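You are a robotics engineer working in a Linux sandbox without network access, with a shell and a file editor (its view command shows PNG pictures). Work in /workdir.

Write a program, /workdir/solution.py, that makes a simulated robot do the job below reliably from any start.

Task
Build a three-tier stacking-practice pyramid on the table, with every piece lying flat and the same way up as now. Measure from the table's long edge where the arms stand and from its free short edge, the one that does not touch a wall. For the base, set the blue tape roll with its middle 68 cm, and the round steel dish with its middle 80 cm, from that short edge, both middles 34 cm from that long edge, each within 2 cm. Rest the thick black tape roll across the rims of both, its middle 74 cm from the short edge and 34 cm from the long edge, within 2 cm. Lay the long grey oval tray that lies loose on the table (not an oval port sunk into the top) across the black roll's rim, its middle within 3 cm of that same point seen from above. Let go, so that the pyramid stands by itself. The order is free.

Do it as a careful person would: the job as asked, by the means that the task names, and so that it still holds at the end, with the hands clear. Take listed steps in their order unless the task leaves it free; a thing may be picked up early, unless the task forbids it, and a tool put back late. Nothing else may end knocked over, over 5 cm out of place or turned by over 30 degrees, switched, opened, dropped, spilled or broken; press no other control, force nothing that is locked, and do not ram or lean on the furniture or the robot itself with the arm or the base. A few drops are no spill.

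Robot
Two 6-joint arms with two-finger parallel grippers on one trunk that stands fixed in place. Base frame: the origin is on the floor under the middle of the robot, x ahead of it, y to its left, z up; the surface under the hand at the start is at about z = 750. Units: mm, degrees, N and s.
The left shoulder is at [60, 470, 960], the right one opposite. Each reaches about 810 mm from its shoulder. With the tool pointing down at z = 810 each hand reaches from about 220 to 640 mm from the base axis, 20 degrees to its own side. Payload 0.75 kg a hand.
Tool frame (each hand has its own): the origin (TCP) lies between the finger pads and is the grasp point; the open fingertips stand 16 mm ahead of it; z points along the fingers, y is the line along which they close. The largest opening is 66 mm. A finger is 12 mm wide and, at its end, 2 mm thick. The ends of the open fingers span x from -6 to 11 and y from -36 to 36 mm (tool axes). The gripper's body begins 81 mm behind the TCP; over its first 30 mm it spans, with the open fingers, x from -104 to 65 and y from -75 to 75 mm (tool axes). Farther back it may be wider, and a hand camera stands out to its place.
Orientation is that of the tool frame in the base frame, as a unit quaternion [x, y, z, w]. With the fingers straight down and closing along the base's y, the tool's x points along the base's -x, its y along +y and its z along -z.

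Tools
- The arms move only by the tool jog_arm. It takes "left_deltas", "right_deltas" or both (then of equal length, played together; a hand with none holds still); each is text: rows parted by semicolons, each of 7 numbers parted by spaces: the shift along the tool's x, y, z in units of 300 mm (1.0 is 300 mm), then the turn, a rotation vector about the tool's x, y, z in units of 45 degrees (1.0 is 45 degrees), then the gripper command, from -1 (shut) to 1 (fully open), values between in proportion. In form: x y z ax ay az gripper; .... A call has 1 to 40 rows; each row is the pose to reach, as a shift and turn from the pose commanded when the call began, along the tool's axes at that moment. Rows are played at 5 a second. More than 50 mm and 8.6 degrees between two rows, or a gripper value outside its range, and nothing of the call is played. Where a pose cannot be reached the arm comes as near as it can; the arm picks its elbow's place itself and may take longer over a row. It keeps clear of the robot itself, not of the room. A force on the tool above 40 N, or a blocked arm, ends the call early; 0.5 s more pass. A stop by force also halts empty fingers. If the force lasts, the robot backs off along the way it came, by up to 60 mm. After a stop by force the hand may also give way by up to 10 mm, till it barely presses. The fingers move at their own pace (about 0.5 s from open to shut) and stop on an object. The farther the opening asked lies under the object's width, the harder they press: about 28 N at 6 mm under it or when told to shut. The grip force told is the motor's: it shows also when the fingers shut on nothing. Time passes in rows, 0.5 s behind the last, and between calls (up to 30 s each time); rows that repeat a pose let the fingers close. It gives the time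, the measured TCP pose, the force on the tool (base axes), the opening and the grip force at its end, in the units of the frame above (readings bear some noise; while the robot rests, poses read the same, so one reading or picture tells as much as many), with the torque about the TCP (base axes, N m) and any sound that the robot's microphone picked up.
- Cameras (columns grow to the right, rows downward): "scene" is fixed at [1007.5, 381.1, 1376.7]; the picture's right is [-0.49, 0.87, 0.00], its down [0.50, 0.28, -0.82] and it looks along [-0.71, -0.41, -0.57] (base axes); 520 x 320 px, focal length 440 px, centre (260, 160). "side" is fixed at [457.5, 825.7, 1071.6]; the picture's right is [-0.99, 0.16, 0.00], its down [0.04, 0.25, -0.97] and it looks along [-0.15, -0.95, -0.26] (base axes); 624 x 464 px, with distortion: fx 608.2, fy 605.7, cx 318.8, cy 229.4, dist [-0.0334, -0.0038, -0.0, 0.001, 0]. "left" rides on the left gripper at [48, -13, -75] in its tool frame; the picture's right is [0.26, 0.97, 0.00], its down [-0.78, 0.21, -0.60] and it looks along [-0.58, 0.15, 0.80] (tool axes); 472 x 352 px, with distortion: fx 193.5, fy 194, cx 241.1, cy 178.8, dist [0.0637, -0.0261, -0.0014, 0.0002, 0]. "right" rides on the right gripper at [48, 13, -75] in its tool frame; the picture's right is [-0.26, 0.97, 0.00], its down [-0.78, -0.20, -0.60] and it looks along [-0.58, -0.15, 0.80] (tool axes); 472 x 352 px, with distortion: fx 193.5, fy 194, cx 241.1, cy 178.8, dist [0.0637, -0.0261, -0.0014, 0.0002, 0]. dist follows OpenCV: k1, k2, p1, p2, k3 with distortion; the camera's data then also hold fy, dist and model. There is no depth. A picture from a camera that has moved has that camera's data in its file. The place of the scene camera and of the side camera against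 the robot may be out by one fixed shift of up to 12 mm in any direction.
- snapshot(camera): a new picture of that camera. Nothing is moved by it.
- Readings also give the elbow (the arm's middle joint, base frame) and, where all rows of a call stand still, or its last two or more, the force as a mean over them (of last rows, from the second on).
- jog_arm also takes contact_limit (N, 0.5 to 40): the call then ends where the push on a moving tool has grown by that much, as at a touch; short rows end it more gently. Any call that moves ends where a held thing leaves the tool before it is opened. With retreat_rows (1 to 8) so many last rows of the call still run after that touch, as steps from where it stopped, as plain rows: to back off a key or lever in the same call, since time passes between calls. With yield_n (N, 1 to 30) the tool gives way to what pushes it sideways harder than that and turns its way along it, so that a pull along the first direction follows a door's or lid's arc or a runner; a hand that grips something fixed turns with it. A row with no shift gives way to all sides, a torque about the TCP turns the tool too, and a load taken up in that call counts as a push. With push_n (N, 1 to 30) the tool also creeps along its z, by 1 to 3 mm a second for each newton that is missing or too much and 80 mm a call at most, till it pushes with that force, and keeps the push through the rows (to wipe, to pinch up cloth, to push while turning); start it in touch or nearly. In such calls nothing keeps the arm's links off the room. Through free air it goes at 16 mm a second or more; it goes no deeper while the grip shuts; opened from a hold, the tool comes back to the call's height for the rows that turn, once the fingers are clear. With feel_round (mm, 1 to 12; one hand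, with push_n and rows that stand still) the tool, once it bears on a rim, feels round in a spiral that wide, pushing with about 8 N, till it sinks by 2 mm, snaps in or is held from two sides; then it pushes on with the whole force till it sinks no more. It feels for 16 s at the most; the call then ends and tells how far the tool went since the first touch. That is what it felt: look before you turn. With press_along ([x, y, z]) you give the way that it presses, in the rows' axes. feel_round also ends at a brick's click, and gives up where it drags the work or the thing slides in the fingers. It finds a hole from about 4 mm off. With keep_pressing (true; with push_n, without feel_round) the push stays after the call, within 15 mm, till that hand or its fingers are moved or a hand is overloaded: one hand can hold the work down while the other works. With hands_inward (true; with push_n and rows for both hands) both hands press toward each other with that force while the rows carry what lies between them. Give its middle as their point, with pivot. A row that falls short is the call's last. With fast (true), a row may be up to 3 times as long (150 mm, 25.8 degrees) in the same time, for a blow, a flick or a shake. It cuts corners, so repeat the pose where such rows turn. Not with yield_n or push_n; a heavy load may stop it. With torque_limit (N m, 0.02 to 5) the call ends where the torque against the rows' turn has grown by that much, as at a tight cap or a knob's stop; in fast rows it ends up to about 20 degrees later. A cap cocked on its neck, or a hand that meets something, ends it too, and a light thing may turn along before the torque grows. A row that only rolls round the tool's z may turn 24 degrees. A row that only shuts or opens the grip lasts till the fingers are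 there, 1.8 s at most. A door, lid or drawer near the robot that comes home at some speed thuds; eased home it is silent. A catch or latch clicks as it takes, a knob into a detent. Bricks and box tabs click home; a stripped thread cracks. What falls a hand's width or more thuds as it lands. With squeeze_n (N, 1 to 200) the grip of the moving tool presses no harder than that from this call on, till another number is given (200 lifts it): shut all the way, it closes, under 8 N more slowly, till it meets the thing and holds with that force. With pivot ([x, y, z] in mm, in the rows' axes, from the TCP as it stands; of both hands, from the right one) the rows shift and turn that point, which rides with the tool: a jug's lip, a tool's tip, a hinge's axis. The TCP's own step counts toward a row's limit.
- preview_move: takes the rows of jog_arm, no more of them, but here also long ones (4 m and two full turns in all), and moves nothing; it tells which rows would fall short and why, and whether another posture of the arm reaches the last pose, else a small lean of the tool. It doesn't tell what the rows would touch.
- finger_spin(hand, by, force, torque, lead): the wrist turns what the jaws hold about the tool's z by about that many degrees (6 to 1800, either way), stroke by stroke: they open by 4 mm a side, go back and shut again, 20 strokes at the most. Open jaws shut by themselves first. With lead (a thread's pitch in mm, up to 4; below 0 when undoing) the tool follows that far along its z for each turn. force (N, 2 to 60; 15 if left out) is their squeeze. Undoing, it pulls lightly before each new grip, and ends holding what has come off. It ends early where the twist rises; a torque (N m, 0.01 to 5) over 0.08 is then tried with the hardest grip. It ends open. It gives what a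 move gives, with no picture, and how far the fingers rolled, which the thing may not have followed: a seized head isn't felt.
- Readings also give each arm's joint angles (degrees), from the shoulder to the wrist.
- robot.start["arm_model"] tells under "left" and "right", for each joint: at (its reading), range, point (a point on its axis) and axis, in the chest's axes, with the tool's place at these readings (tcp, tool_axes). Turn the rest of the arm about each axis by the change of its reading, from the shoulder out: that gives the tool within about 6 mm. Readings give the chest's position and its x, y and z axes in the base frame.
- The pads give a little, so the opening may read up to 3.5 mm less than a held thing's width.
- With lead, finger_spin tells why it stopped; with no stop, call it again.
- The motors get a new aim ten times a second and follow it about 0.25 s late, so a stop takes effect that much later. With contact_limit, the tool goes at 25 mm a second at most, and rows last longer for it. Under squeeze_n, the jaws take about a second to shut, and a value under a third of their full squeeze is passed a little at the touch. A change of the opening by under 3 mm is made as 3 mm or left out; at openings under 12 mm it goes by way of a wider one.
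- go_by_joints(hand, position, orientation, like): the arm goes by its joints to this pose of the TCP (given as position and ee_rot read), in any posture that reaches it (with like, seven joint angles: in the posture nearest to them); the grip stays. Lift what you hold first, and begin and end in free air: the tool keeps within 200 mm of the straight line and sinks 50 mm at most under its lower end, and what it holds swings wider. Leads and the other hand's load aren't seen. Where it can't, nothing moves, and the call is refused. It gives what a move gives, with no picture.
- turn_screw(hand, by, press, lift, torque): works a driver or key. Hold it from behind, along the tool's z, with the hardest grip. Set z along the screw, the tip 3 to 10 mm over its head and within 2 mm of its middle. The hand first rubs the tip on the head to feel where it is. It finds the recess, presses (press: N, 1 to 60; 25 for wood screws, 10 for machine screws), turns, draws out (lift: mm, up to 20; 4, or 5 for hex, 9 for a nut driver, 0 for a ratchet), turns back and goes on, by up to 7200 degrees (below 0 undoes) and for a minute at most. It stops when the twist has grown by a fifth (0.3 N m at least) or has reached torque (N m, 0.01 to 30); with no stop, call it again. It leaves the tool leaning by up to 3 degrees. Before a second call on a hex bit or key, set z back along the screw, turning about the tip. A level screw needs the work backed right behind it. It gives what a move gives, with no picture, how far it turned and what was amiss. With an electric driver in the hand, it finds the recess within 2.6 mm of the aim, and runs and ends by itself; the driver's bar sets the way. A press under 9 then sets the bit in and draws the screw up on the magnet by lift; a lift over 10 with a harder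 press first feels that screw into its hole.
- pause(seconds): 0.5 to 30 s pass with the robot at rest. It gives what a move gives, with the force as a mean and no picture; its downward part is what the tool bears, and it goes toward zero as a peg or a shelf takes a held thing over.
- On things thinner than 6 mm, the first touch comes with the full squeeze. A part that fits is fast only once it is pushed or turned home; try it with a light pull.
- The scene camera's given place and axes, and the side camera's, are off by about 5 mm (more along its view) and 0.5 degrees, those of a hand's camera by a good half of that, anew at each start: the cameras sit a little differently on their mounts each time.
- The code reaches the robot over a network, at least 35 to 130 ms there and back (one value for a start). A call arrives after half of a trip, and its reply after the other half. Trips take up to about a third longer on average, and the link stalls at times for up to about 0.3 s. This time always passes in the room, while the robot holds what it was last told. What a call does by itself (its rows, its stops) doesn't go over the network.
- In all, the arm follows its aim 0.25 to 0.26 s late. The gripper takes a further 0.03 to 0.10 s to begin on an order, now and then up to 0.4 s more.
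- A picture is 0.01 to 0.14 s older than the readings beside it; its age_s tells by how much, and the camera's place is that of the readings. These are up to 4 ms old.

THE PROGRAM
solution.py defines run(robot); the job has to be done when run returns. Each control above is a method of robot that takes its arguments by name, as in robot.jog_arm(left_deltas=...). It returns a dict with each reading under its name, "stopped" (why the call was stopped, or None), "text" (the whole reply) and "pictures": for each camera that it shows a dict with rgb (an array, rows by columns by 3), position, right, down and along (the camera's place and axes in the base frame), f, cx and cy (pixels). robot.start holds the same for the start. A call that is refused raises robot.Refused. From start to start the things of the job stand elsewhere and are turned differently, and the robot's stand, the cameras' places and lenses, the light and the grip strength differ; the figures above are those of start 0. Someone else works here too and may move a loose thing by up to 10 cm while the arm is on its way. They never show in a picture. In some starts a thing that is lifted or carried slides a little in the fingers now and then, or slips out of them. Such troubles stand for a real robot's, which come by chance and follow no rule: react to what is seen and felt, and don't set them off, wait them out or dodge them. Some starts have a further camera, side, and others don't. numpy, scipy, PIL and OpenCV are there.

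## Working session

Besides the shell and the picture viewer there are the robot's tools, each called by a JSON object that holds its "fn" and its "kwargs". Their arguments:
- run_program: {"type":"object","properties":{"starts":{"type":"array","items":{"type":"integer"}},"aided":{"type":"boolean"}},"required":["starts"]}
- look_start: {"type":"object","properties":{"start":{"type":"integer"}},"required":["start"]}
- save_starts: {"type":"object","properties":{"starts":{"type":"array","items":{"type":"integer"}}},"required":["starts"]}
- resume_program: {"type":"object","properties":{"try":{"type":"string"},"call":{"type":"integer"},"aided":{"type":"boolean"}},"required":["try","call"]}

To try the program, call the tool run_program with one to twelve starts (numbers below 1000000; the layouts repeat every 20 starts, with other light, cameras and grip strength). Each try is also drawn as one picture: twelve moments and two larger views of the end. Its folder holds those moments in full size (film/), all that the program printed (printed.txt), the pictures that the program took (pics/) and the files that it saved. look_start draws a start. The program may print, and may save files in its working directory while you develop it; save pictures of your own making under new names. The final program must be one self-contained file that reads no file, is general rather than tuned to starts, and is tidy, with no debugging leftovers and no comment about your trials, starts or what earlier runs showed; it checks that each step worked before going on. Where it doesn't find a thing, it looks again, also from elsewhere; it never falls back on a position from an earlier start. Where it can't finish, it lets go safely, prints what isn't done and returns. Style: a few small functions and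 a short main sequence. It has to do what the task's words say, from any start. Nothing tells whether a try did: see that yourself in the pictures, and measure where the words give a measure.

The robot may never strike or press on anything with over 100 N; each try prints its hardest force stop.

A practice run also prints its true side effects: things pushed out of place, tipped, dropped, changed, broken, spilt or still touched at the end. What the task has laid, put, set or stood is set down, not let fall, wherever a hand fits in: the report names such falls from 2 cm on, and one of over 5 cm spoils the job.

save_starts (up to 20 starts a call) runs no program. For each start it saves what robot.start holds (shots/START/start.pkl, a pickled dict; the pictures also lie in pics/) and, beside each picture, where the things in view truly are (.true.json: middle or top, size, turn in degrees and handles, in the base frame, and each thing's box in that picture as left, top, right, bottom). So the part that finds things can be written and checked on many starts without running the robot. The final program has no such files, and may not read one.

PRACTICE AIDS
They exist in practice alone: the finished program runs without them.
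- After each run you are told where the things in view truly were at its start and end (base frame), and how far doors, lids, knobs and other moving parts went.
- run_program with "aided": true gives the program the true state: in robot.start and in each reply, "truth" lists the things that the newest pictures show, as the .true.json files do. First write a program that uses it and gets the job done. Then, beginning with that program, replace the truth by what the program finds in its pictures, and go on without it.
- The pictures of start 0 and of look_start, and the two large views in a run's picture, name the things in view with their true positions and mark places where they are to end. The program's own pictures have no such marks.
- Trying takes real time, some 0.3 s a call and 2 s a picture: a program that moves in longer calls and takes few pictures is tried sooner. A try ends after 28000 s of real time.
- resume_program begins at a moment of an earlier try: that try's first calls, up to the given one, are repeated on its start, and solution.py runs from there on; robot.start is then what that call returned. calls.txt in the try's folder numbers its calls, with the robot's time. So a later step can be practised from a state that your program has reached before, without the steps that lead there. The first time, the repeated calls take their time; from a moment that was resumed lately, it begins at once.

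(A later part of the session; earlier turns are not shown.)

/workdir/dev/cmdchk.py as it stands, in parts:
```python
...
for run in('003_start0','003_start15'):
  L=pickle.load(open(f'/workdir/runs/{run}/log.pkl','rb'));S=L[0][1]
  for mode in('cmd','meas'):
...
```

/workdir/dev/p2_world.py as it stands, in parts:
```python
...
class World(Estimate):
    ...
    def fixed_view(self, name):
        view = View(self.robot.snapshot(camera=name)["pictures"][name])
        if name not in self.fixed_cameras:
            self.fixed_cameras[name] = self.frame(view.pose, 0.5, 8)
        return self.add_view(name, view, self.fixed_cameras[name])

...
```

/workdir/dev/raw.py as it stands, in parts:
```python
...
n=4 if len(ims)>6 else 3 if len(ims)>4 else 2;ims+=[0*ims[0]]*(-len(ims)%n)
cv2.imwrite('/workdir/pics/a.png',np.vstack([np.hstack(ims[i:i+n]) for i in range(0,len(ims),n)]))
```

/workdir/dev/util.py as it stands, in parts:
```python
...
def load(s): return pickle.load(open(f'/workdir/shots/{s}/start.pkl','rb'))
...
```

{"fn": "run_program", "kwargs": {"starts": [1,2,3,4,5,6], "aided": true}}

```text
start 1: the program ran to its end; ended at 282 s after 204 calls; force stops 0; side effects: none; picture: runs/005_start1/film.png
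truly, at the start (base frame, mm): masking tape middle [370.0, 113.0, 762.0], turned -80.0 degrees; left table side top [500.0, 60.0, 750.0], turned -90.0 degrees; steel parts dish middle [380.0, -238.0, 762.0], turned -90.0 degrees; duct tape middle [295.0, -40.0, 774.0], turned -94.0 degrees; left cable port cover middle [271.0, -221.0, 761.0], turned -90.0 degrees; slotted screw middle [470.0, 262.0, 787.0], turned to 1080.0 degrees (shut 0.0, open 1080.0); small cross-head screw middle [470.0, 312.0, 787.0], turned to 1080.0 degrees (shut 0.0, open 1080.0); screw practice block middle [470.0, 312.0, 767.0], turned -90.0 degrees
truly, at the end (base frame, mm): masking tape middle [441.0, 122.0, 762.0], turned -80.0 degrees; left table side top [500.0, 60.0, 750.0], turned -90.0 degrees; steel parts dish middle [441.0, 0.0, 762.0], turned -91.0 degrees; duct tape middle [439.0, 59.0, 799.0], turned -94.0 degrees; left cable port cover middle [442.0, 65.0, 834.0], turned -85.0 degrees; big cross-head screw middle [470.0, 362.0, 788.0], turned to 1080.0 degrees (shut 0.0, open 1080.0); small cross-head screw middle [470.0, 312.0, 787.0], turned to 1080.0 degrees (shut 0.0, open 1080.0); slotted screw middle [470.0, 262.0, 787.0], turned to 1080.0 degrees (shut 0.0, open 1080.0); screw practice block middle [470.0, 312.0, 767.0], turned -90.0 degrees; steel stud plate middle [300.0, 650.0, 762.0], turned -90.0 degrees; left wing nut middle [300.0, 680.0, 771.0], turned -90.0 degrees; big cross-head screwdriver middle [395.0, -725.0, 760.0], turned -72.0 degrees; battery tester middle [500.0, 670.0, 765.0], turned -90.0 degrees
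truly, parts that move: slotted screw turns from 0 (shut) to 1080 (open) degrees: 1080 at the start, 1080 to 1080 on the way, 1080 at the end; small cross-head screw turns from 0 (shut) to 1080 (open) degrees: 1080 at the start, 1080 to 1080 on the way, 1080 at the end; left tray link turns from 0 (shut) to 120 (open) degrees: 120 at the start, 120 to 120 on the way, 120 at the end; big cross-head screw turns from 0 (shut) to 1080 (open) degrees: 1080 at the start, 1080 to 1080 on the way, 1080 at the end; battery tester slider slides from 0 (shut) to 16 (open) mm: -0 at the start, -0 to -0 on the way, -0 at the end
Trying again: the oval tray is not where it was.
Trying again: the oval tray is not where it was.
The pyramid stands.
calls 204 cpu 14

start 2: the program ran to its end; ended at 215 s after 150 calls; force stops 0; side effects: none; picture: runs/005_start2/film.png
truly, at the start (base frame, mm): masking tape middle [295.0, 250.0, 762.0], turned 83.0 degrees; left table side top [600.0, 60.0, 750.0], turned -90.0 degrees; steel parts dish middle [532.0, -124.0, 762.0], turned -2.0 degrees; duct tape middle [262.0, 85.0, 774.0], turned -33.0 degrees; left cable port cover middle [235.0, -138.0, 761.0], turned -90.0 degrees; screw practice block middle [517.0, 400.0, 767.0], turned -90.0 degrees; right wing nut middle [400.0, 620.0, 771.0], turned -90.0 degrees
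truly, at the end (base frame, mm): masking tape middle [542.0, 122.0, 762.0], turned 116.0 degrees; left table side top [600.0, 60.0, 750.0], turned -90.0 degrees; steel parts dish middle [538.0, 1.0, 762.0], turned 26.0 degrees; duct tape middle [541.0, 67.0, 799.0], turned -29.0 degrees; left cable port cover middle [541.0, 66.0, 834.0], turned -27.0 degrees; big cross-head screw middle [517.0, 450.0, 788.0], turned to 1080.0 degrees (shut 0.0, open 1080.0); screw practice block middle [517.0, 400.0, 767.0], turned -90.0 degrees; right wing nut middle [400.0, 620.0, 771.0], turned -90.0 degrees; steel stud plate middle [400.0, 650.0, 762.0], turned -90.0 degrees; left wing nut middle [400.0, 680.0, 771.0], turned -90.0 degrees
truly, parts that move: big cross-head screw turns from 0 (shut) to 1080 (open) degrees: 1080 at the start, 1080 to 1080 on the way, 1080 at the end; battery tester slider slides from 0 (shut) to 16 (open) mm: -0 at the start, -0 to -0 on the way, -0 at the end; slotted screw turns from 0 (shut) to 1080 (open) degrees: 1080 at the start, 1080 to 1080 on the way, 1080 at the end; small cross-head screw turns from 0 (shut) to 1080 (open) degrees: 1080 at the start, 1080 to 1080 on the way, 1080 at the end
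Trying again: the right arm was stopped: stopped in row 2 (right hand): the held thing left the tool; the commanded pose is now the measured one.
The pyramid stands.
calls 150 cpu 11

start 3: the program ran to its end; ended at 190 s after 141 calls; force stops 0; side effects: none; picture: runs/005_start3/film.png
truly, at the start (base frame, mm): masking tape middle [385.0, 272.0, 762.0], turned -102.0 degrees; left table side top [550.0, 10.0, 750.0], turned -90.0 degrees; steel parts dish middle [430.0, -130.0, 762.0], turned -90.0 degrees; duct tape middle [331.0, 108.0, 774.0], turned -178.0 degrees; left cable port cover middle [219.0, -22.0, 761.0], turned -90.0 degrees; screw practice block middle [520.0, 420.0, 767.0], turned -90.0 degrees; right wing nut middle [350.0, 570.0, 771.0], turned -90.0 degrees; steel stud plate middle [350.0, 600.0, 762.0], turned -90.0 degrees
truly, at the end (base frame, mm): masking tape middle [488.0, 71.0, 762.0], turned -74.0 degrees; left table side top [550.0, 10.0, 750.0], turned -90.0 degrees; steel parts dish middle [488.0, -50.0, 762.0], turned -87.0 degrees; duct tape middle [484.0, 18.0, 799.0], turned -174.0 degrees; left cable port cover middle [490.0, 16.0, 834.0], turned -24.0 degrees; big cross-head screw middle [520.0, 470.0, 788.0], turned to 1080.0 degrees (shut 0.0, open 1080.0); right wing nut middle [350.0, 570.0, 771.0], turned -90.0 degrees; screw practice block middle [520.0, 420.0, 767.0], turned -90.0 degrees; steel stud plate middle [350.0, 600.0, 762.0], turned -90.0 degrees; left wing nut middle [350.0, 630.0, 771.0], turned -90.0 degrees; battery tester slider middle [525.0, 652.0, 778.0], slid to -0.0 (shut 0.0, open 16.0); battery tester middle [550.0, 620.0, 765.0], turned -90.0 degrees
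truly, parts that move: big cross-head screw turns from 0 (shut) to 1080 (open) degrees: 1080 at the start, 1080 to 1080 on the way, 1080 at the end; battery tester slider slides from 0 (shut) to 16 (open) mm: -0 at the start, -0 to -0 on the way, -0 at the end; test box switch turns from -9 (shut) to 9 (open) degrees: -9 at the start, -9 to -9 on the way, -9 at the end; slotted screw turns from 0 (shut) to 1080 (open) degrees: 1080 at the start, 1080 to 1080 on the way, 1080 at the end; small cross-head screw turns from 0 (shut) to 1080 (open) degrees: 1080 at the start, 1080 to 1080 on the way, 1080 at the end
Trying again: the blue tape roll is not where it was.
The pyramid stands.
calls 141 cpu 10

start 4: the program ran to its end; ended at 264 s after 199 calls; force stops 0; side effects: none; picture: runs/005_start4/film.png
truly, at the start (base frame, mm): masking tape middle [296.0, 228.0, 762.0], turned -95.0 degrees; left table side top [550.0, 10.0, 750.0], turned -90.0 degrees; steel parts dish middle [377.0, -200.0, 762.0], turned -90.0 degrees; duct tape middle [292.0, -46.0, 774.0], turned -4.0 degrees; left cable port cover middle [235.0, -261.0, 761.0], turned -90.0 degrees; screw practice block middle [467.0, 350.0, 767.0], turned -90.0 degrees
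truly, at the end (base frame, mm): masking tape middle [495.0, 72.0, 762.0], turned -110.0 degrees; left table side top [550.0, 10.0, 750.0], turned -90.0 degrees; steel parts dish middle [489.0, -52.0, 762.0], turned -166.0 degrees; duct tape middle [486.0, 18.0, 799.0], turned 1.0 degrees; left cable port cover middle [494.0, 16.0, 834.0], turned 173.0 degrees; big cross-head screw middle [467.0, 400.0, 788.0], turned to 1080.0 degrees (shut 0.0, open 1080.0); screw practice block middle [467.0, 350.0, 767.0], turned -90.0 degrees; right wing nut middle [350.0, 570.0, 771.0], turned -90.0 degrees; steel stud plate middle [350.0, 600.0, 762.0], turned -90.0 degrees; left wing nut middle [350.0, 630.0, 771.0], turned -90.0 degrees; battery tester slider middle [525.0, 653.0, 778.0], slid to -0.0 (shut 0.0, open 16.0); battery tester middle [550.0, 620.0, 765.0], turned -90.0 degrees
truly, parts that move: big cross-head screw turns from 0 (shut) to 1080 (open) degrees: 1080 at the start, 1080 to 1080 on the way, 1080 at the end; battery tester slider slides from 0 (shut) to 16 (open) mm: -0 at the start, -0 to -0 on the way, -0 at the end; slotted screw turns from 0 (shut) to 1080 (open) degrees: 1080 at the start, 1080 to 1080 on the way, 1080 at the end
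Trying again: the steel dish is not where it was.
The pyramid stands.
calls 199 cpu 15

start 5: the program ran to its end; ended at 190 s after 139 calls; force stops 0; side effects: none; picture: runs/005_start5/film.png
truly, at the start (base frame, mm): masking tape middle [260.0, 240.0, 762.0], turned -90.0 degrees; left table side top [550.0, 60.0, 750.0], turned -90.0 degrees; steel parts dish middle [418.0, -134.0, 762.0], turned 75.0 degrees; duct tape middle [245.0, 51.0, 774.0], turned -107.0 degrees; left cable port cover middle [281.0, -208.0, 761.0], turned -90.0 degrees; small cross-head screw middle [410.0, 400.0, 787.0], turned to 1080.0 degrees (shut 0.0, open 1080.0); screw practice block middle [410.0, 400.0, 767.0], turned -90.0 degrees; big cross-head screw middle [410.0, 450.0, 788.0], turned to 1080.0 degrees (shut 0.0, open 1080.0)
truly, at the end (base frame, mm): masking tape middle [492.0, 123.0, 762.0], turned -90.0 degrees; left table side top [550.0, 60.0, 750.0], turned -90.0 degrees; steel parts dish middle [491.0, 2.0, 762.0], turned 46.0 degrees; duct tape middle [492.0, 61.0, 799.0], turned -66.0 degrees; left cable port cover middle [488.0, 57.0, 834.0], turned -154.0 degrees; small cross-head screw middle [410.0, 400.0, 787.0], turned to 1080.0 degrees (shut 0.0, open 1080.0); big cross-head screw middle [410.0, 450.0, 788.0], turned to 1080.0 degrees (shut 0.0, open 1080.0); screw practice block middle [410.0, 400.0, 767.0], turned -90.0 degrees; steel stud plate middle [350.0, 650.0, 762.0], turned -90.0 degrees
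truly, parts that move: small cross-head screw turns from 0 (shut) to 1080 (open) degrees: 1080 at the start, 1080 to 1080 on the way, 1080 at the end; big cross-head screw turns from 0 (shut) to 1080 (open) degrees: 1080 at the start, 1080 to 1080 on the way, 1080 at the end; slotted screw turns from 0 (shut) to 1080 (open) degrees: 1080 at the start, 1080 to 1080 on the way, 1080 at the end; battery tester slider slides from 0 (shut) to 16 (open) mm: -0 at the start, -0 to -0 on the way, -0 at the end; test box switch turns from -9 (shut) to 9 (open) degrees: -9 at the start, -9 to -9 on the way, -9 at the end
Trying again: the steel dish is not where it was.
The pyramid stands.
calls 139 cpu 9

start 6: the program ran to its end; ended at 187 s after 143 calls; force stops 0; side effects: none; picture: runs/005_start6/film.png
truly, at the start (base frame, mm): masking tape middle [370.0, 268.0, 762.0], turned -90.0 degrees; left table side top [550.0, 10.0, 750.0], turned -90.0 degrees; steel parts dish middle [532.0, -66.0, 762.0], turned 76.0 degrees; duct tape middle [276.0, 108.0, 774.0], turned 5.0 degrees; left cable port cover middle [218.0, -70.0, 761.0], turned -90.0 degrees; slotted screw middle [520.0, 378.0, 787.0], turned to 1080.0 degrees (shut 0.0, open 1080.0); screw practice block middle [520.0, 428.0, 767.0], turned -90.0 degrees; right wing nut middle [350.0, 570.0, 771.0], turned -90.0 degrees; steel stud plate middle [350.0, 600.0, 762.0], turned -90.0 degrees
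truly, at the end (base frame, mm): masking tape middle [491.0, 71.0, 762.0], turned -62.0 degrees; left table side top [550.0, 10.0, 750.0], turned -90.0 degrees; steel parts dish middle [489.0, -52.0, 762.0], turned 74.0 degrees; duct tape middle [489.0, 16.0, 799.0], turned 8.0 degrees; left cable port cover middle [494.0, 11.0, 834.0], turned -16.0 degrees; slotted screw middle [520.0, 378.0, 787.0], turned to 1080.0 degrees (shut 0.0, open 1080.0); big cross-head screw middle [520.0, 478.0, 788.0], turned to 1080.0 degrees (shut 0.0, open 1080.0); right wing nut middle [350.0, 570.0, 771.0], turned -90.0 degrees; screw practice block middle [520.0, 428.0, 767.0], turned -90.0 degrees; steel stud plate middle [350.0, 600.0, 762.0], turned -90.0 degrees; left wing nut middle [350.0, 630.0, 771.0], turned -90.0 degrees; battery tester slider middle [525.0, 652.0, 778.0], slid to -0.0 (shut 0.0, open 16.0); battery tester middle [550.0, 620.0, 765.0], turned -90.0 degrees
truly, parts that move: slotted screw turns from 0 (shut) to 1080 (open) degrees: 1080 at the start, 1080 to 1080 on the way, 1080 at the end; big cross-head screw turns from 0 (shut) to 1080 (open) degrees: 1080 at the start, 1080 to 1080 on the way, 1080 at the end; battery tester slider slides from 0 (shut) to 16 (open) mm: -0 at the start, -0 to -0 on the way, -0 at the end; test box switch turns from -9 (shut) to 9 (open) degrees: -9 at the start, -9 to -9 on the way, -9 at the end; small cross-head screw turns from 0 (shut) to 1080 (open) degrees: 1080 at the start, 1080 to 1080 on the way, 1080 at the end
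Trying again: the blue tape roll is not where it was.
The pyramid stands.
calls 143 cpu 9
```

```bash
cd /workdir/runs && for s in 1 2 4; do echo "== $s"; grep -v '  go' 005_start$s/notes.txt | grep -v 'at grasp' | cut -c1-190 | tail -n +5; done
```

```text
== 1
[25] corner guess [ 99. 803.]
[28] state oval  [-169 -283  -73] t0 d[ 0 -2  0] | black [-146 -103  -26] t1 d[-1 -3 -1] | steel [ -60 -240    1] t0 d[ 0 -2  0] | blue  [-70 -10   0] t0 d[ 0 -3  1]
[28] plan blue tape roll left cost 0 tilt 0 at [-36.4 -30. ] turn 0 r [471.5 507.5] to [436.7 123.7 750. ]
[38] shut 17.2 [0.3 0.1 1.1] [-0.2 -0.1  0.1] [4.3, -5.1, 7.2]
[41] load 0.93 75 [ 0.2  0.7 -0.3] [ 0.  -0.6  0.4] tilt 0.6 17.2 d[ 0 -2 -1]
[41] carry at 40
[44] load 0.94 79 [-0.3  0.4 -0.5] [-0.4 -0.2  0.4] tilt 0.8 17.2 d[ 0 -2 -1]
[53] state oval  [-168 -284  -73] t0 d[ 1 -3  1] | black [-146 -103  -26] t0 d[-1 -3 -1] | steel [ -60 -240    1] t0 d[ 0 -2  0] | blue  [ 0 -1  0] t0 d[-1 -3  1]
[53] plan steel dish right cost 4 tilt 14 at [ -7.9 -48.6] turn 0 r [330.  520.8] to [436.4   4.3 750. ]
[62] shut 3.5 [1.6 0.3 1.3] [ 0.4  0.2 -0.2] [-9.6, -4.8, 5.0]
[65] load 1.00 54 [ 1.1 -4.2 -8.5] [-10.1   0.6  -1.2] tilt 10.2 1.9 d[ 0 -1  0]
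[65] carry at 51
[69] load 0.93 50 [-1.   0.5 -1.5] [0.6 2.  0.2] tilt 2.4 1.9 d[-1  0 -1]
[79] state oval  [-168 -283  -73] t0 d[ 1 -2  1] | black [-146 -102  -26] t0 d[ 0 -2 -1] | blue  [0 0 0] t0 d[-1 -2  0] | steel [ 1 -2  1] t1 d[ 0 -2  0]
[79] plan black tape roll left cost 6 tilt 0 at [-6.8 47.7] turn 0 r [511.5 516.9] to [436.2  64.2 775. ]
[88] shut 17.1 [0.8 1.6 2. ] [-0.2  0.2  0.3] [-8.2, 15.5, 4.4]
[91] load 0.98 44 [-0.   1.   2.7] [-1.8 -0.3  0.1] tilt 2.0 17.1 d[ 0 -3  0]
[91] carry at 68
[95] load 0.89 40 [ 1.   2.2 -0.4] [ 2.3 -1.3  0.3] tilt 2.5 17.1 d[ 0 -3  0]
[107] state oval  [-168 -283  -72] t0 d[ 1 -2  1] | blue  [ 0 -1  0] t0 d[-1 -3  0] | steel [ 1 -2  0] t1 d[ 0 -2 -1] | black [-1 -4  0] t0 d[ 0 -3  0]
[107] plan oval tray right cost 48 tilt 30 at [ 2.8 26.2] turn -45 r [291.2 552.8] to [436.8  67.5 823. ]
[111] new body oval tray [ 265.2 -155.1  749.9] tilt 0.1 [  14.9 1253.9    2.2]
[115] new body oval tray [ 261.2 -119.5  749.9] tilt 0.0 [  2.2 264.2   1.6]
[118] state oval  [-177 -187  -73] t0 d[ 0 -3  0] | blue  [ 0 -1  0] t0 d[-1 -3  0] | steel [ 1 -2  0] t1 d[ 0 -2 -1] | black [-1 -4 -1] t0 d[ 0 -3 -1]
[118] plan oval tray left cost 41 tilt 11 at [  0.8 -26.2] turn 0 r [579.3 506.5] to [437.5  68.7 823. ]
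[128] shut 1.6 [-3.5  2.2 -2.7] [-0.3 -0.3  0.2] [-6.0, 21.0, 5.8]
[131] load 1.00 44 [ 1.1 -0.7 -1.2] [-6.  -1.9 -1.5] tilt 6.3 1.4 d[ 2 -2 -1]
[131] carry at 108
[134] load 0.98 44 [-1.3 -0.2  0.2] [-1.5  1.4  1.6] tilt 2.7 1.4 d[ 1 -2 -1]
[144] new body oval tray [435.7  79.8 822.4] tilt 0.9 [12.5 37.7 18.1]
[144] new body black tape roll [413.4 114.1 795.1] tilt 16.1 [45.8 40.9  5.6]
[145] new body oval tray [455.1  50.6 846. ] tilt 1.2 [ 8.5 61.1 23.3]
[145] state blue  [ 0 -3  0] t0 d[-1 -5  0] | steel [ 1 -4  0] t1 d[-1 -4 -1] | black [-23  41  23] t16 d[-16  38  22] | oval  [ 17 -20  23] t1 d[ 16 -18  23]
[145] plan oval tray left cost 43 tilt 20 at [ 10.  -26.2] turn -15 r [511.5 548.1] to [ 300. -100.  750.]
[147] new body oval tray [439.   64.1 823.6] tilt 1.7 [298.  158.4   1.1]
[155] state blue  [ 0 -3  0] t0 d[-1 -5  0] | steel [ 1 -5  0] t1 d[ 0 -5 -1] | black [-23  41  23] t16 d[-16  38  22] | oval  [ 0 -7  1] t1 d[-1 -5  1]
[155] plan oval tray right cost 67 tilt 20 at [ 31.  -26.2] turn 0 r [555.4 338.3] to [ 300. -100.  750.]
[163] shut 1.6 [-3.4 -1.7 -2.4] [ 0.5 -0.5 -0.3] [-12.2, -16.8, 3.5]
[166] load 0.93 50 [-2.6 -3.2 -2.1] [-5.2  1.   2.3] tilt 5.7 1.4 d[-1 -4 -3]
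[166] carry at 136
[170] load 0.93 51 [-0.5  0.1  0.9] [-0.3 -0.6 -0.6] tilt 0.6 1.4 d[ 0 -5 -4]
[176] new body black tape roll [436.8  62.1 774.8] tilt 0.1 [ 2.2 41.8  3.9]
[179] state blue  [ 0 -3  0] t0 d[-1 -5  0] | steel [ 1 -5  0] t1 d[ 0 -5  0] | black [-1 -6 -1] t0 d[ 0 -5 -1] | oval  [-139 -172  -73] t0 d[ 0 -5  0]
[179] plan oval tray left cost 37 tilt 20 at [-12.  -26.2] turn 0 r [528.5 469.6] to [438.3  72.9 823. ]
[187] shut 2.4 [-2.3  1.1 -0.7] [-0.2 -0.5  0.6] [0.4, -0.9, 6.1]
[190] load 1.00 42 [ 2.3 -2.7 -3. ] [-5.7 -2.6 -3. ] tilt 6.1 1.4 d[ 1 -6  0]
[190] carry at 108
[193] load 0.95 39 [ 0.8 -0.2  0.8] [ 0.8 -1.1 -1.4] tilt 2.4 1.4 d[ 0 -6  0]
[204] state blue  [ 0 -3  0] t0 d[-1 -5  0] | steel [ 1 -5  0] t1 d[ 0 -5 -1] | black [-2 -6 -1] t0 d[ 0 -5 -1] | oval  [2 0 1] t1 d[ 0 -5  1]
== 2
[25] corner guess [198. 797.]
[28] state oval  [-306 -199  -73] t0 d[-1 -1  1] | black [-280   22  -26] t1 d[-2 -3 -1] | steel [ -11 -125    0] t1 d[-3 -1 -1] | blue  [-246  127    0] t0 d[-1 -3  1]
[28] plan blue tape roll left cost 14 tilt 0 at [-7.4 46.6] turn 30 r [284.3 545.7] to [537.4 121.8 750. ]
[36] shut 15.4 [ 0.8  0.3 -1.7] [ 0.1 -0.2  0.2] [-0.1, 0.3, 7.7]
[39] load 1.00 74 [3.  1.5 0.3] [-1.4  0.2  2.4] tilt 1.5 15.3 d[-2 -4 -1]
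[39] carry at 42
[42] load 1.00 73 [0.5 0.7 0.2] [ 1.1 -0.5  0.3] tilt 1.1 15.4 d[-1 -4 -1]
[51] state oval  [-306 -200  -73] t0 d[-1 -2  1] | black [-280   21  -26] t1 d[-2 -4 -1] | steel [ -11 -126    0] t1 d[-3 -2 -1] | blue  [-1 -2  0] t0 d[-3 -4  1]
[51] plan steel dish right cost 30 tilt 14 at [-19.3 -45.3] turn -15 r [496.8 575.2] to [537.6   3.  750. ]
[59] shut 3.5 [-0.3 -0.1 -0.1] [-0.3 -0.4 -0.1] [-13.3, -8.2, 3.9]
[62] load 1.00 58 [-0.6 -3.  -9.8] [-7.   3.4 -0. ] tilt 7.7 2.0 d[-2 -1 -3]
[62] carry at 51
[63] STOPPED stopped in row 2 (right hand): the held thing left the tool; the commanded pose is now the measured one [5.7, 3.3, 0.8]
[67] new body steel dish [ 524.5 -124.7  750.2] tilt 0.1 [2.5 5.  4.5]
[70] state oval  [-306 -200  -73] t0 d[-1 -2  1] | black [-280   21  -26] t1 d[-2 -4 -1] | blue  [-1 -2  0] t0 d[-3 -4  0] | steel [ -13 -128    0] t0 d[-3 -2  0]
[70] plan steel dish right cost 32 tilt 14 at [-49.2  -1.9] turn 30 r [498.6 576.9] to [537.9   3.2 750. ]
[78] shut 3.4 [-0.  -0.  -0.5] [-0.1  0.1 -0.3] [-8.8, -7.0, 5.6]
[81] load 0.99 69 [-3.2 -2.1 -8.6] [-0.8  8.9 -0.9] tilt 8.6 2.0 d[-1 -1 -3]
[81] carry at 51
[85] load 1.00 71 [ 0.8 -1.1 -0. ] [-0.3 -0.8 -0.4] tilt 1.2 2.0 d[ 1 -1 -3]
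[95] state oval  [-306 -200  -72] t0 d[-1 -2  1] | black [-280   21  -25] t1 d[-2 -4  0] | blue  [-1 -1 -1] t0 d[-3 -4  0] | steel [-4 -2  0] t1 d[-2 -3  0]
[95] plan black tape roll left cost 32 tilt 20 at [14. 46.] turn -0 r [356.  549.5] to [538.2  63.5 775. ]
[103] new body blue tape roll [536.7 120.2 749. ] tilt 1.4 [ 6.3 47.4 28.7]
[104] shut 17.8 [-1.8 -0.8  0.4] [-0.1 -0.2 -0.5] [-4.2, 10.8, 5.1]
[107] load 1.03 40 [ 4.1 -2.9 -0.2] [-2.5 -1.   1.9] tilt 2.4 17.5 d[-1 -5 -2]
[107] carry at 68
[111] load 0.68 26 [-1.2  2.5  0.3] [ 1.5  1.1 -0.3] tilt 1.8 17.5 d[-2 -5 -1]
[121] state oval  [-305 -201  -72] t0 d[ 0 -3  1] | blue  [ 0 -3 -1] t1 d[-2 -5  0] | steel [-4 -2  0] t1 d[-2 -3 -1] | black [ 0  1 -1] t1 d[-3 -5 -1]
[121] plan oval tray left cost 49 tilt 30 at [ 0.2 26.2] turn 60 r [548.4 525.9] to [537.1  63.6 823. ]
[131] shut 2.5 [-0.3 -0.7  0.1] [ 0.1  0.1 -1.2] [-5.7, 12.4, 6.9]
[134] load 1.00 50 [ 1.6  1.6 -4.8] [6.  0.2 1. ] tilt 6.0 1.4 d[-3 -4 -2]
[134] carry at 108
[137] load 0.92 49 [ 2.3  0.5 -5.6] [ 4.4 -0.1  0.5] tilt 2.5 1.4 d[-2 -7  0]
[150] state blue  [ 0 -5 -1] t1 d[-2 -7  0] | steel [-5 -3  0] t1 d[-3 -4 -1] | black [-2 -1 -1] t1 d[-2 -8 -1] | oval  [-1  0  0] t0 d[-2 -6  0]
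== 4
[25] corner guess [144. 749.]
[28] state oval  [-256 -269  -73] t1 d[-1  2  0] | black [-201  -59  -26] t0 d[-2 -3 -1] | steel [-115 -151    0] t1 d[-3 -1  0] | blue  [-196  155    0] t0 d[-2 -4  1]
[28] plan blue tape roll left cost 12 tilt 0 at [-45.4  12.9] turn -15 r [297.9 538.9] to [489.9  73.7 750. ]
[32] new body oval tray [ 235.7 -186.1  749.9] tilt 0.1 [ 10.6 138.9   4.7]
[36] shut 15.1 [-0.1  0.4 -0.2] [-0.   0.3  0. ] [-0.6, 0.2, 7.0]
[39] load 0.81 70 [-2.1  0.3  1.5] [-0.3 -0.4 -0.2] tilt 0.8 15.1 d[-2 -2  1]
[39] carry at 45
[42] load 0.85 70 [-1.1  0.4  1.7] [ 0.8  0.3 -0.2] tilt 0.9 15.1 d[-3 -2  3]
[52] new body oval tray [ 237.3 -261.2  750. ] tilt 0.2 [  4.1 361.1   2.6]
[55] state oval  [-256 -271  -73] t0 d[-1 -1  0] | black [-200  -58  -26] t0 d[-2 -2 -1] | steel [-115 -151    0] t1 d[-2 -1  0] | blue  [ 3 -1  0] t0 d[-2 -3  1]
[55] plan steel dish right cost 5 tilt 14 at [-19.3 -45.3] turn 0 r [332.  513.5] to [490.1 -46.5 750. ]
[63] new body steel dish [ 405.  -134.1  750.1] tilt 0.2 [   2.  3270.2    1.7]
[66] state oval  [-255 -270  -72] t1 d[0 0 1] | black [-200  -59  -26] t0 d[-2 -3 -1] | steel [-85 -87   0] t0 d[-3 -3 -1] | blue  [ 2 -2  0] t0 d[-3 -4  1]
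[66] plan steel dish right cost 8 tilt 14 at [ 42.6 -24.6] turn -75 r [513.1 521.2] to [490.1 -44.9 750. ]
[78] shut 4.6 [ 0.2  0.9 -0.3] [-0.3  0.3  0.2] [-9.2, -6.6, 2.4]
[81] load 1.02 55 [ 3.  -0.7 -8.9] [-6.1 -7.3 -0.5] tilt 9.0 3.2 d[-1 -2 -1]
[81] carry at 51
[84] load 0.95 53 [-0.9  1.4 -1.9] [ 0.9  0.6 -0.4] tilt 1.2 3.2 d[-2 -1 -3]
[94] state oval  [-255 -271  -72] t1 d[0 0 1] | black [-200  -59  -26] t0 d[-2 -3 -1] | blue  [ 2 -2  0] t0 d[-3 -4  0] | steel [-4 -5  0] t0 d[-3 -3  0]
[94] plan black tape roll left cost 31 tilt 20 at [14. 46.] turn 0 r [485.5 545.7] to [491.2  18.  775. ]
[102] shut 18.6 [ 0.6  0.6 -0.4] [-0.1  0.2 -0.3] [-6.8, 14.5, 3.8]
[105] load 0.94 32 [ 3.9 -0.7  0.9] [-2.7 -2.5  1.4] tilt 3.6 18.3 d[-1 -5 -1]
[105] carry at 60
[109] load 0.90 27 [-0.9 -1.1  4.3] [-1.7 -0.6 -0.8] tilt 2.3 18.3 d[-2 -8  4]
[119] new body blue tape roll [492.5  74.3 750.9] tilt 0.5 [13.9 32.3 28.6]
[122] state oval  [-255 -272  -72] t1 d[ 0 -1  1] | blue  [ 2 -3  0] t0 d[-3 -5  1] | steel [-4 -6  0] t1 d[-3 -4 -1] | black [-2  2  0] t1 d[-2 -6  0]
[122] plan oval tray right cost 46 tilt 30 at [ 2.8 26.2] turn -59 r [243.8 546.3] to [491.7  18.7 823. ]
[126] new body black tape roll [506.   34.8 774.7] tilt 0.3 [ 5.2 31.8 11.3]
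[126] new body blue tape roll [493.6  71.6 749. ] tilt 9.4 [43.8 41.3  1.8]
[132] shut 2.6 [ 0.1 -0.6  0.1] [-0.2  0.2  1.2] [-3.2, -1.9, 1.5]
[134] load 1.00 48 [-0.2  0.8 -5.5] [ 4.7 -1.9  0.9] tilt 5.7 1.4 d[-3 -2 -4]
[134] carry at 108
[138] load 0.88 50 [ 5.  -0.2 -2. ] [-3.  -8.3  7.3] tilt 8.6 1.4 d[-5 -1 -5]
[148] state blue  [ 0  3 -9] t13 d[-3 -2 -9] | steel [-4 -6  0] t1 d[-3 -4 -1] | black [ -3 -14   0] t1 d[  1 -21   0] | oval  [ 2 -1 -1] t0 d[-3 -4  0]
[148] plan oval tray right cost 44 tilt 30 at [ 2.8 26.2] turn -0 r [548.2 427.6] to [300.   0. 750.]
[150] new body black tape roll [488.3  23.9 771.6] tilt 0.5 [ 5.7 54.  14.3]
[156] shut 1.7 [-4.1  2.7 -3.3] [-0.2 -0.5  0.3] [-12.8, -13.1, 4.2]
[159] load 0.83 45 [ 2.6 -2.2 -4.4] [-4.2 -7.4  4.6] tilt 8.7 1.4 d[-8 -4 -6]
[159] carry at 112
[162] load 0.92 44 [-3.2  1.1  0.2] [ 2.3  5.1 -3.5] tilt 6.1 1.4 d[-4 -3 -6]
[173] state blue  [ 2  0 -4] t5 d[-3 -3 -3] | steel [-3 -6  0] t1 d[-2 -4 -1] | black [-5  5 -2] t1 d[-2 -3 -2] | oval  [-190  -18  -73] t0 d[-2 -3  0]
[173] plan oval tray left cost 39 tilt 20 at [ -2.  -26.2] turn -30 r [485.5 552.8] to [491.  19. 823.]
[182] shut 2.6 [ 0.4  1.8 -1.1] [-0.3  0.   0. ] [-2.0, 5.4, 6.5]
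[185] load 1.00 41 [ 0.5 -4.9 -3.5] [-7.2 -0.9 -0.9] tilt 7.0 1.4 d[-2 -4 -2]
[185] carry at 108
[189] load 1.00 42 [-0.2  0.6 -1.1] [ 0.8 -0.  -0.1] tilt 1.7 1.4 d[-3 -6 -2]
[199] new body black tape roll [487.8  24.2 773.5] tilt 0.2 [ 5.5 34.6  8.9]
[199] state blue  [ 3 -1 -2] t1 d[-2 -4 -1] | steel [-3 -6  0] t1 d[-2 -4 -1] | black [-3  5 -1] t0 d[ 1 -3 -1] | oval  [1 2 0] t0 d[-3 -4  0]
```

View /workdir/runs/005_start2/film.png

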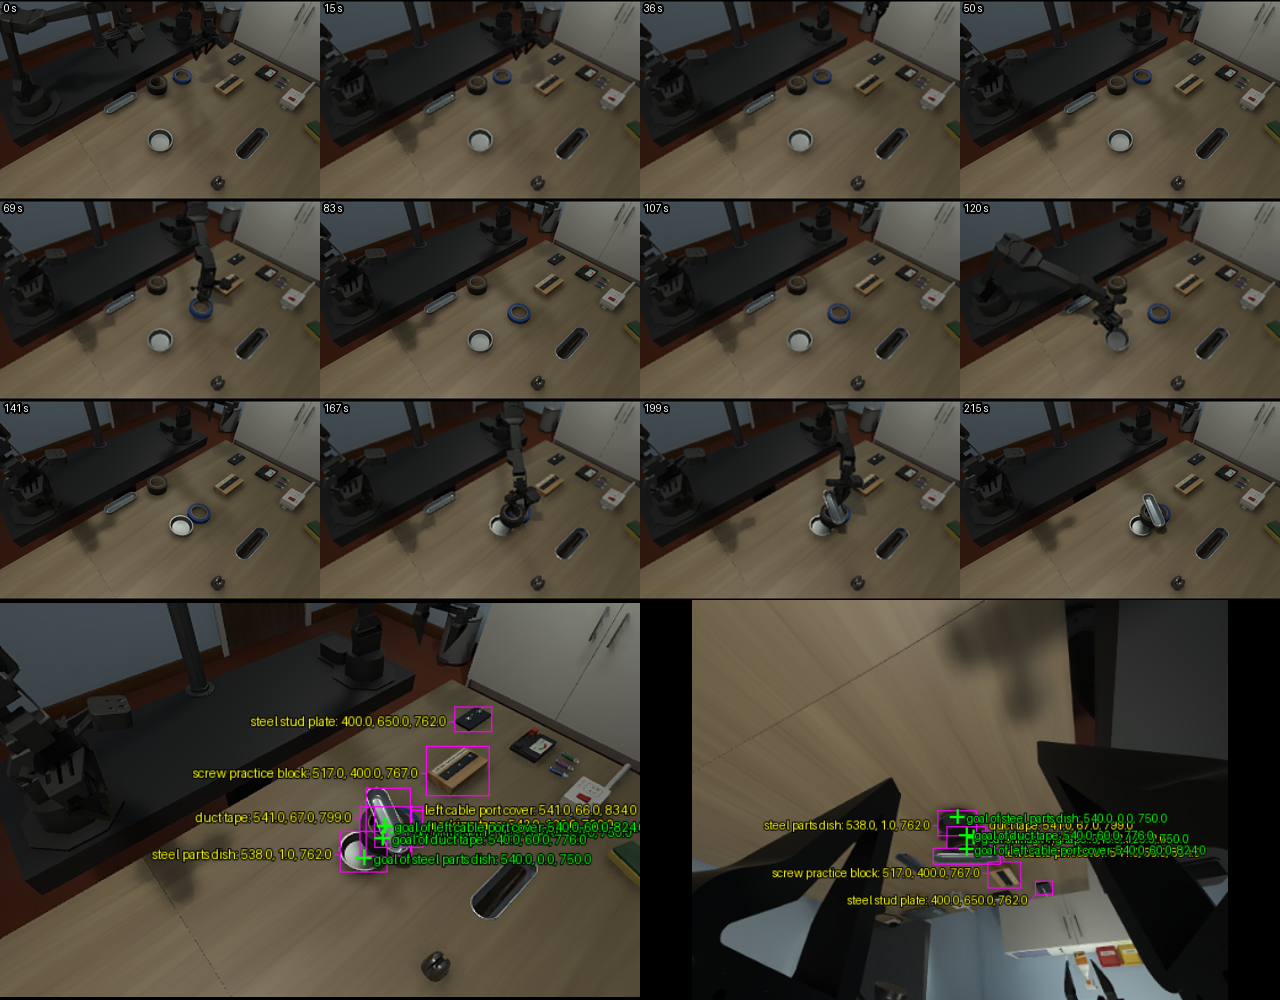

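```bash
cd /workdir/dev && cat > pick.py <<'E'
import sys,cv2,glob,pickle,numpy as np
# usage: pick.py run:call ... (annotated pictures by call number)
ims=[]
for a in sys.argv[1:]:
    run,calls=a.split(':');T=[]
    for k in range(len(glob.glob(f'/workdir/runs/{run}/m*.jpg'))):
        m=cv2.imread(f'/workdir/runs/{run}/m{k}.jpg');T+=[m[352*r:352*r+352,472*c:472*c+472] for r in range(4) for c in range(4)]
    log=pickle.load(open(f'/workdir/runs/{run}/log.pkl','rb'))[1]
    snaps=[i+1 for i,l in enumerate(log) if l[0]=='snapshot']
    for c in calls.split(','):
        if '-' in c:
            lo,hi=map(int,c.split('-'));ims+=[T[k] for k,s in enumerate(snaps) if lo<=s<=hi]
        else: ims.append(T[snaps.index(int(c))])
n=4 if len(ims)>6 else 3 if len(ims)>4 else 2;ims+=[0*T[0]]*(-len(ims)%n)
cv2.imwrite('/workdir/pics/a.png',np.vstack([np.hstack(ims[i:i+n]) for i in range(0,len(ims),n)]))
E
python pick.py 005_start1:140-155 005_start4:32,126,144-150
```

```text
(no output)
```

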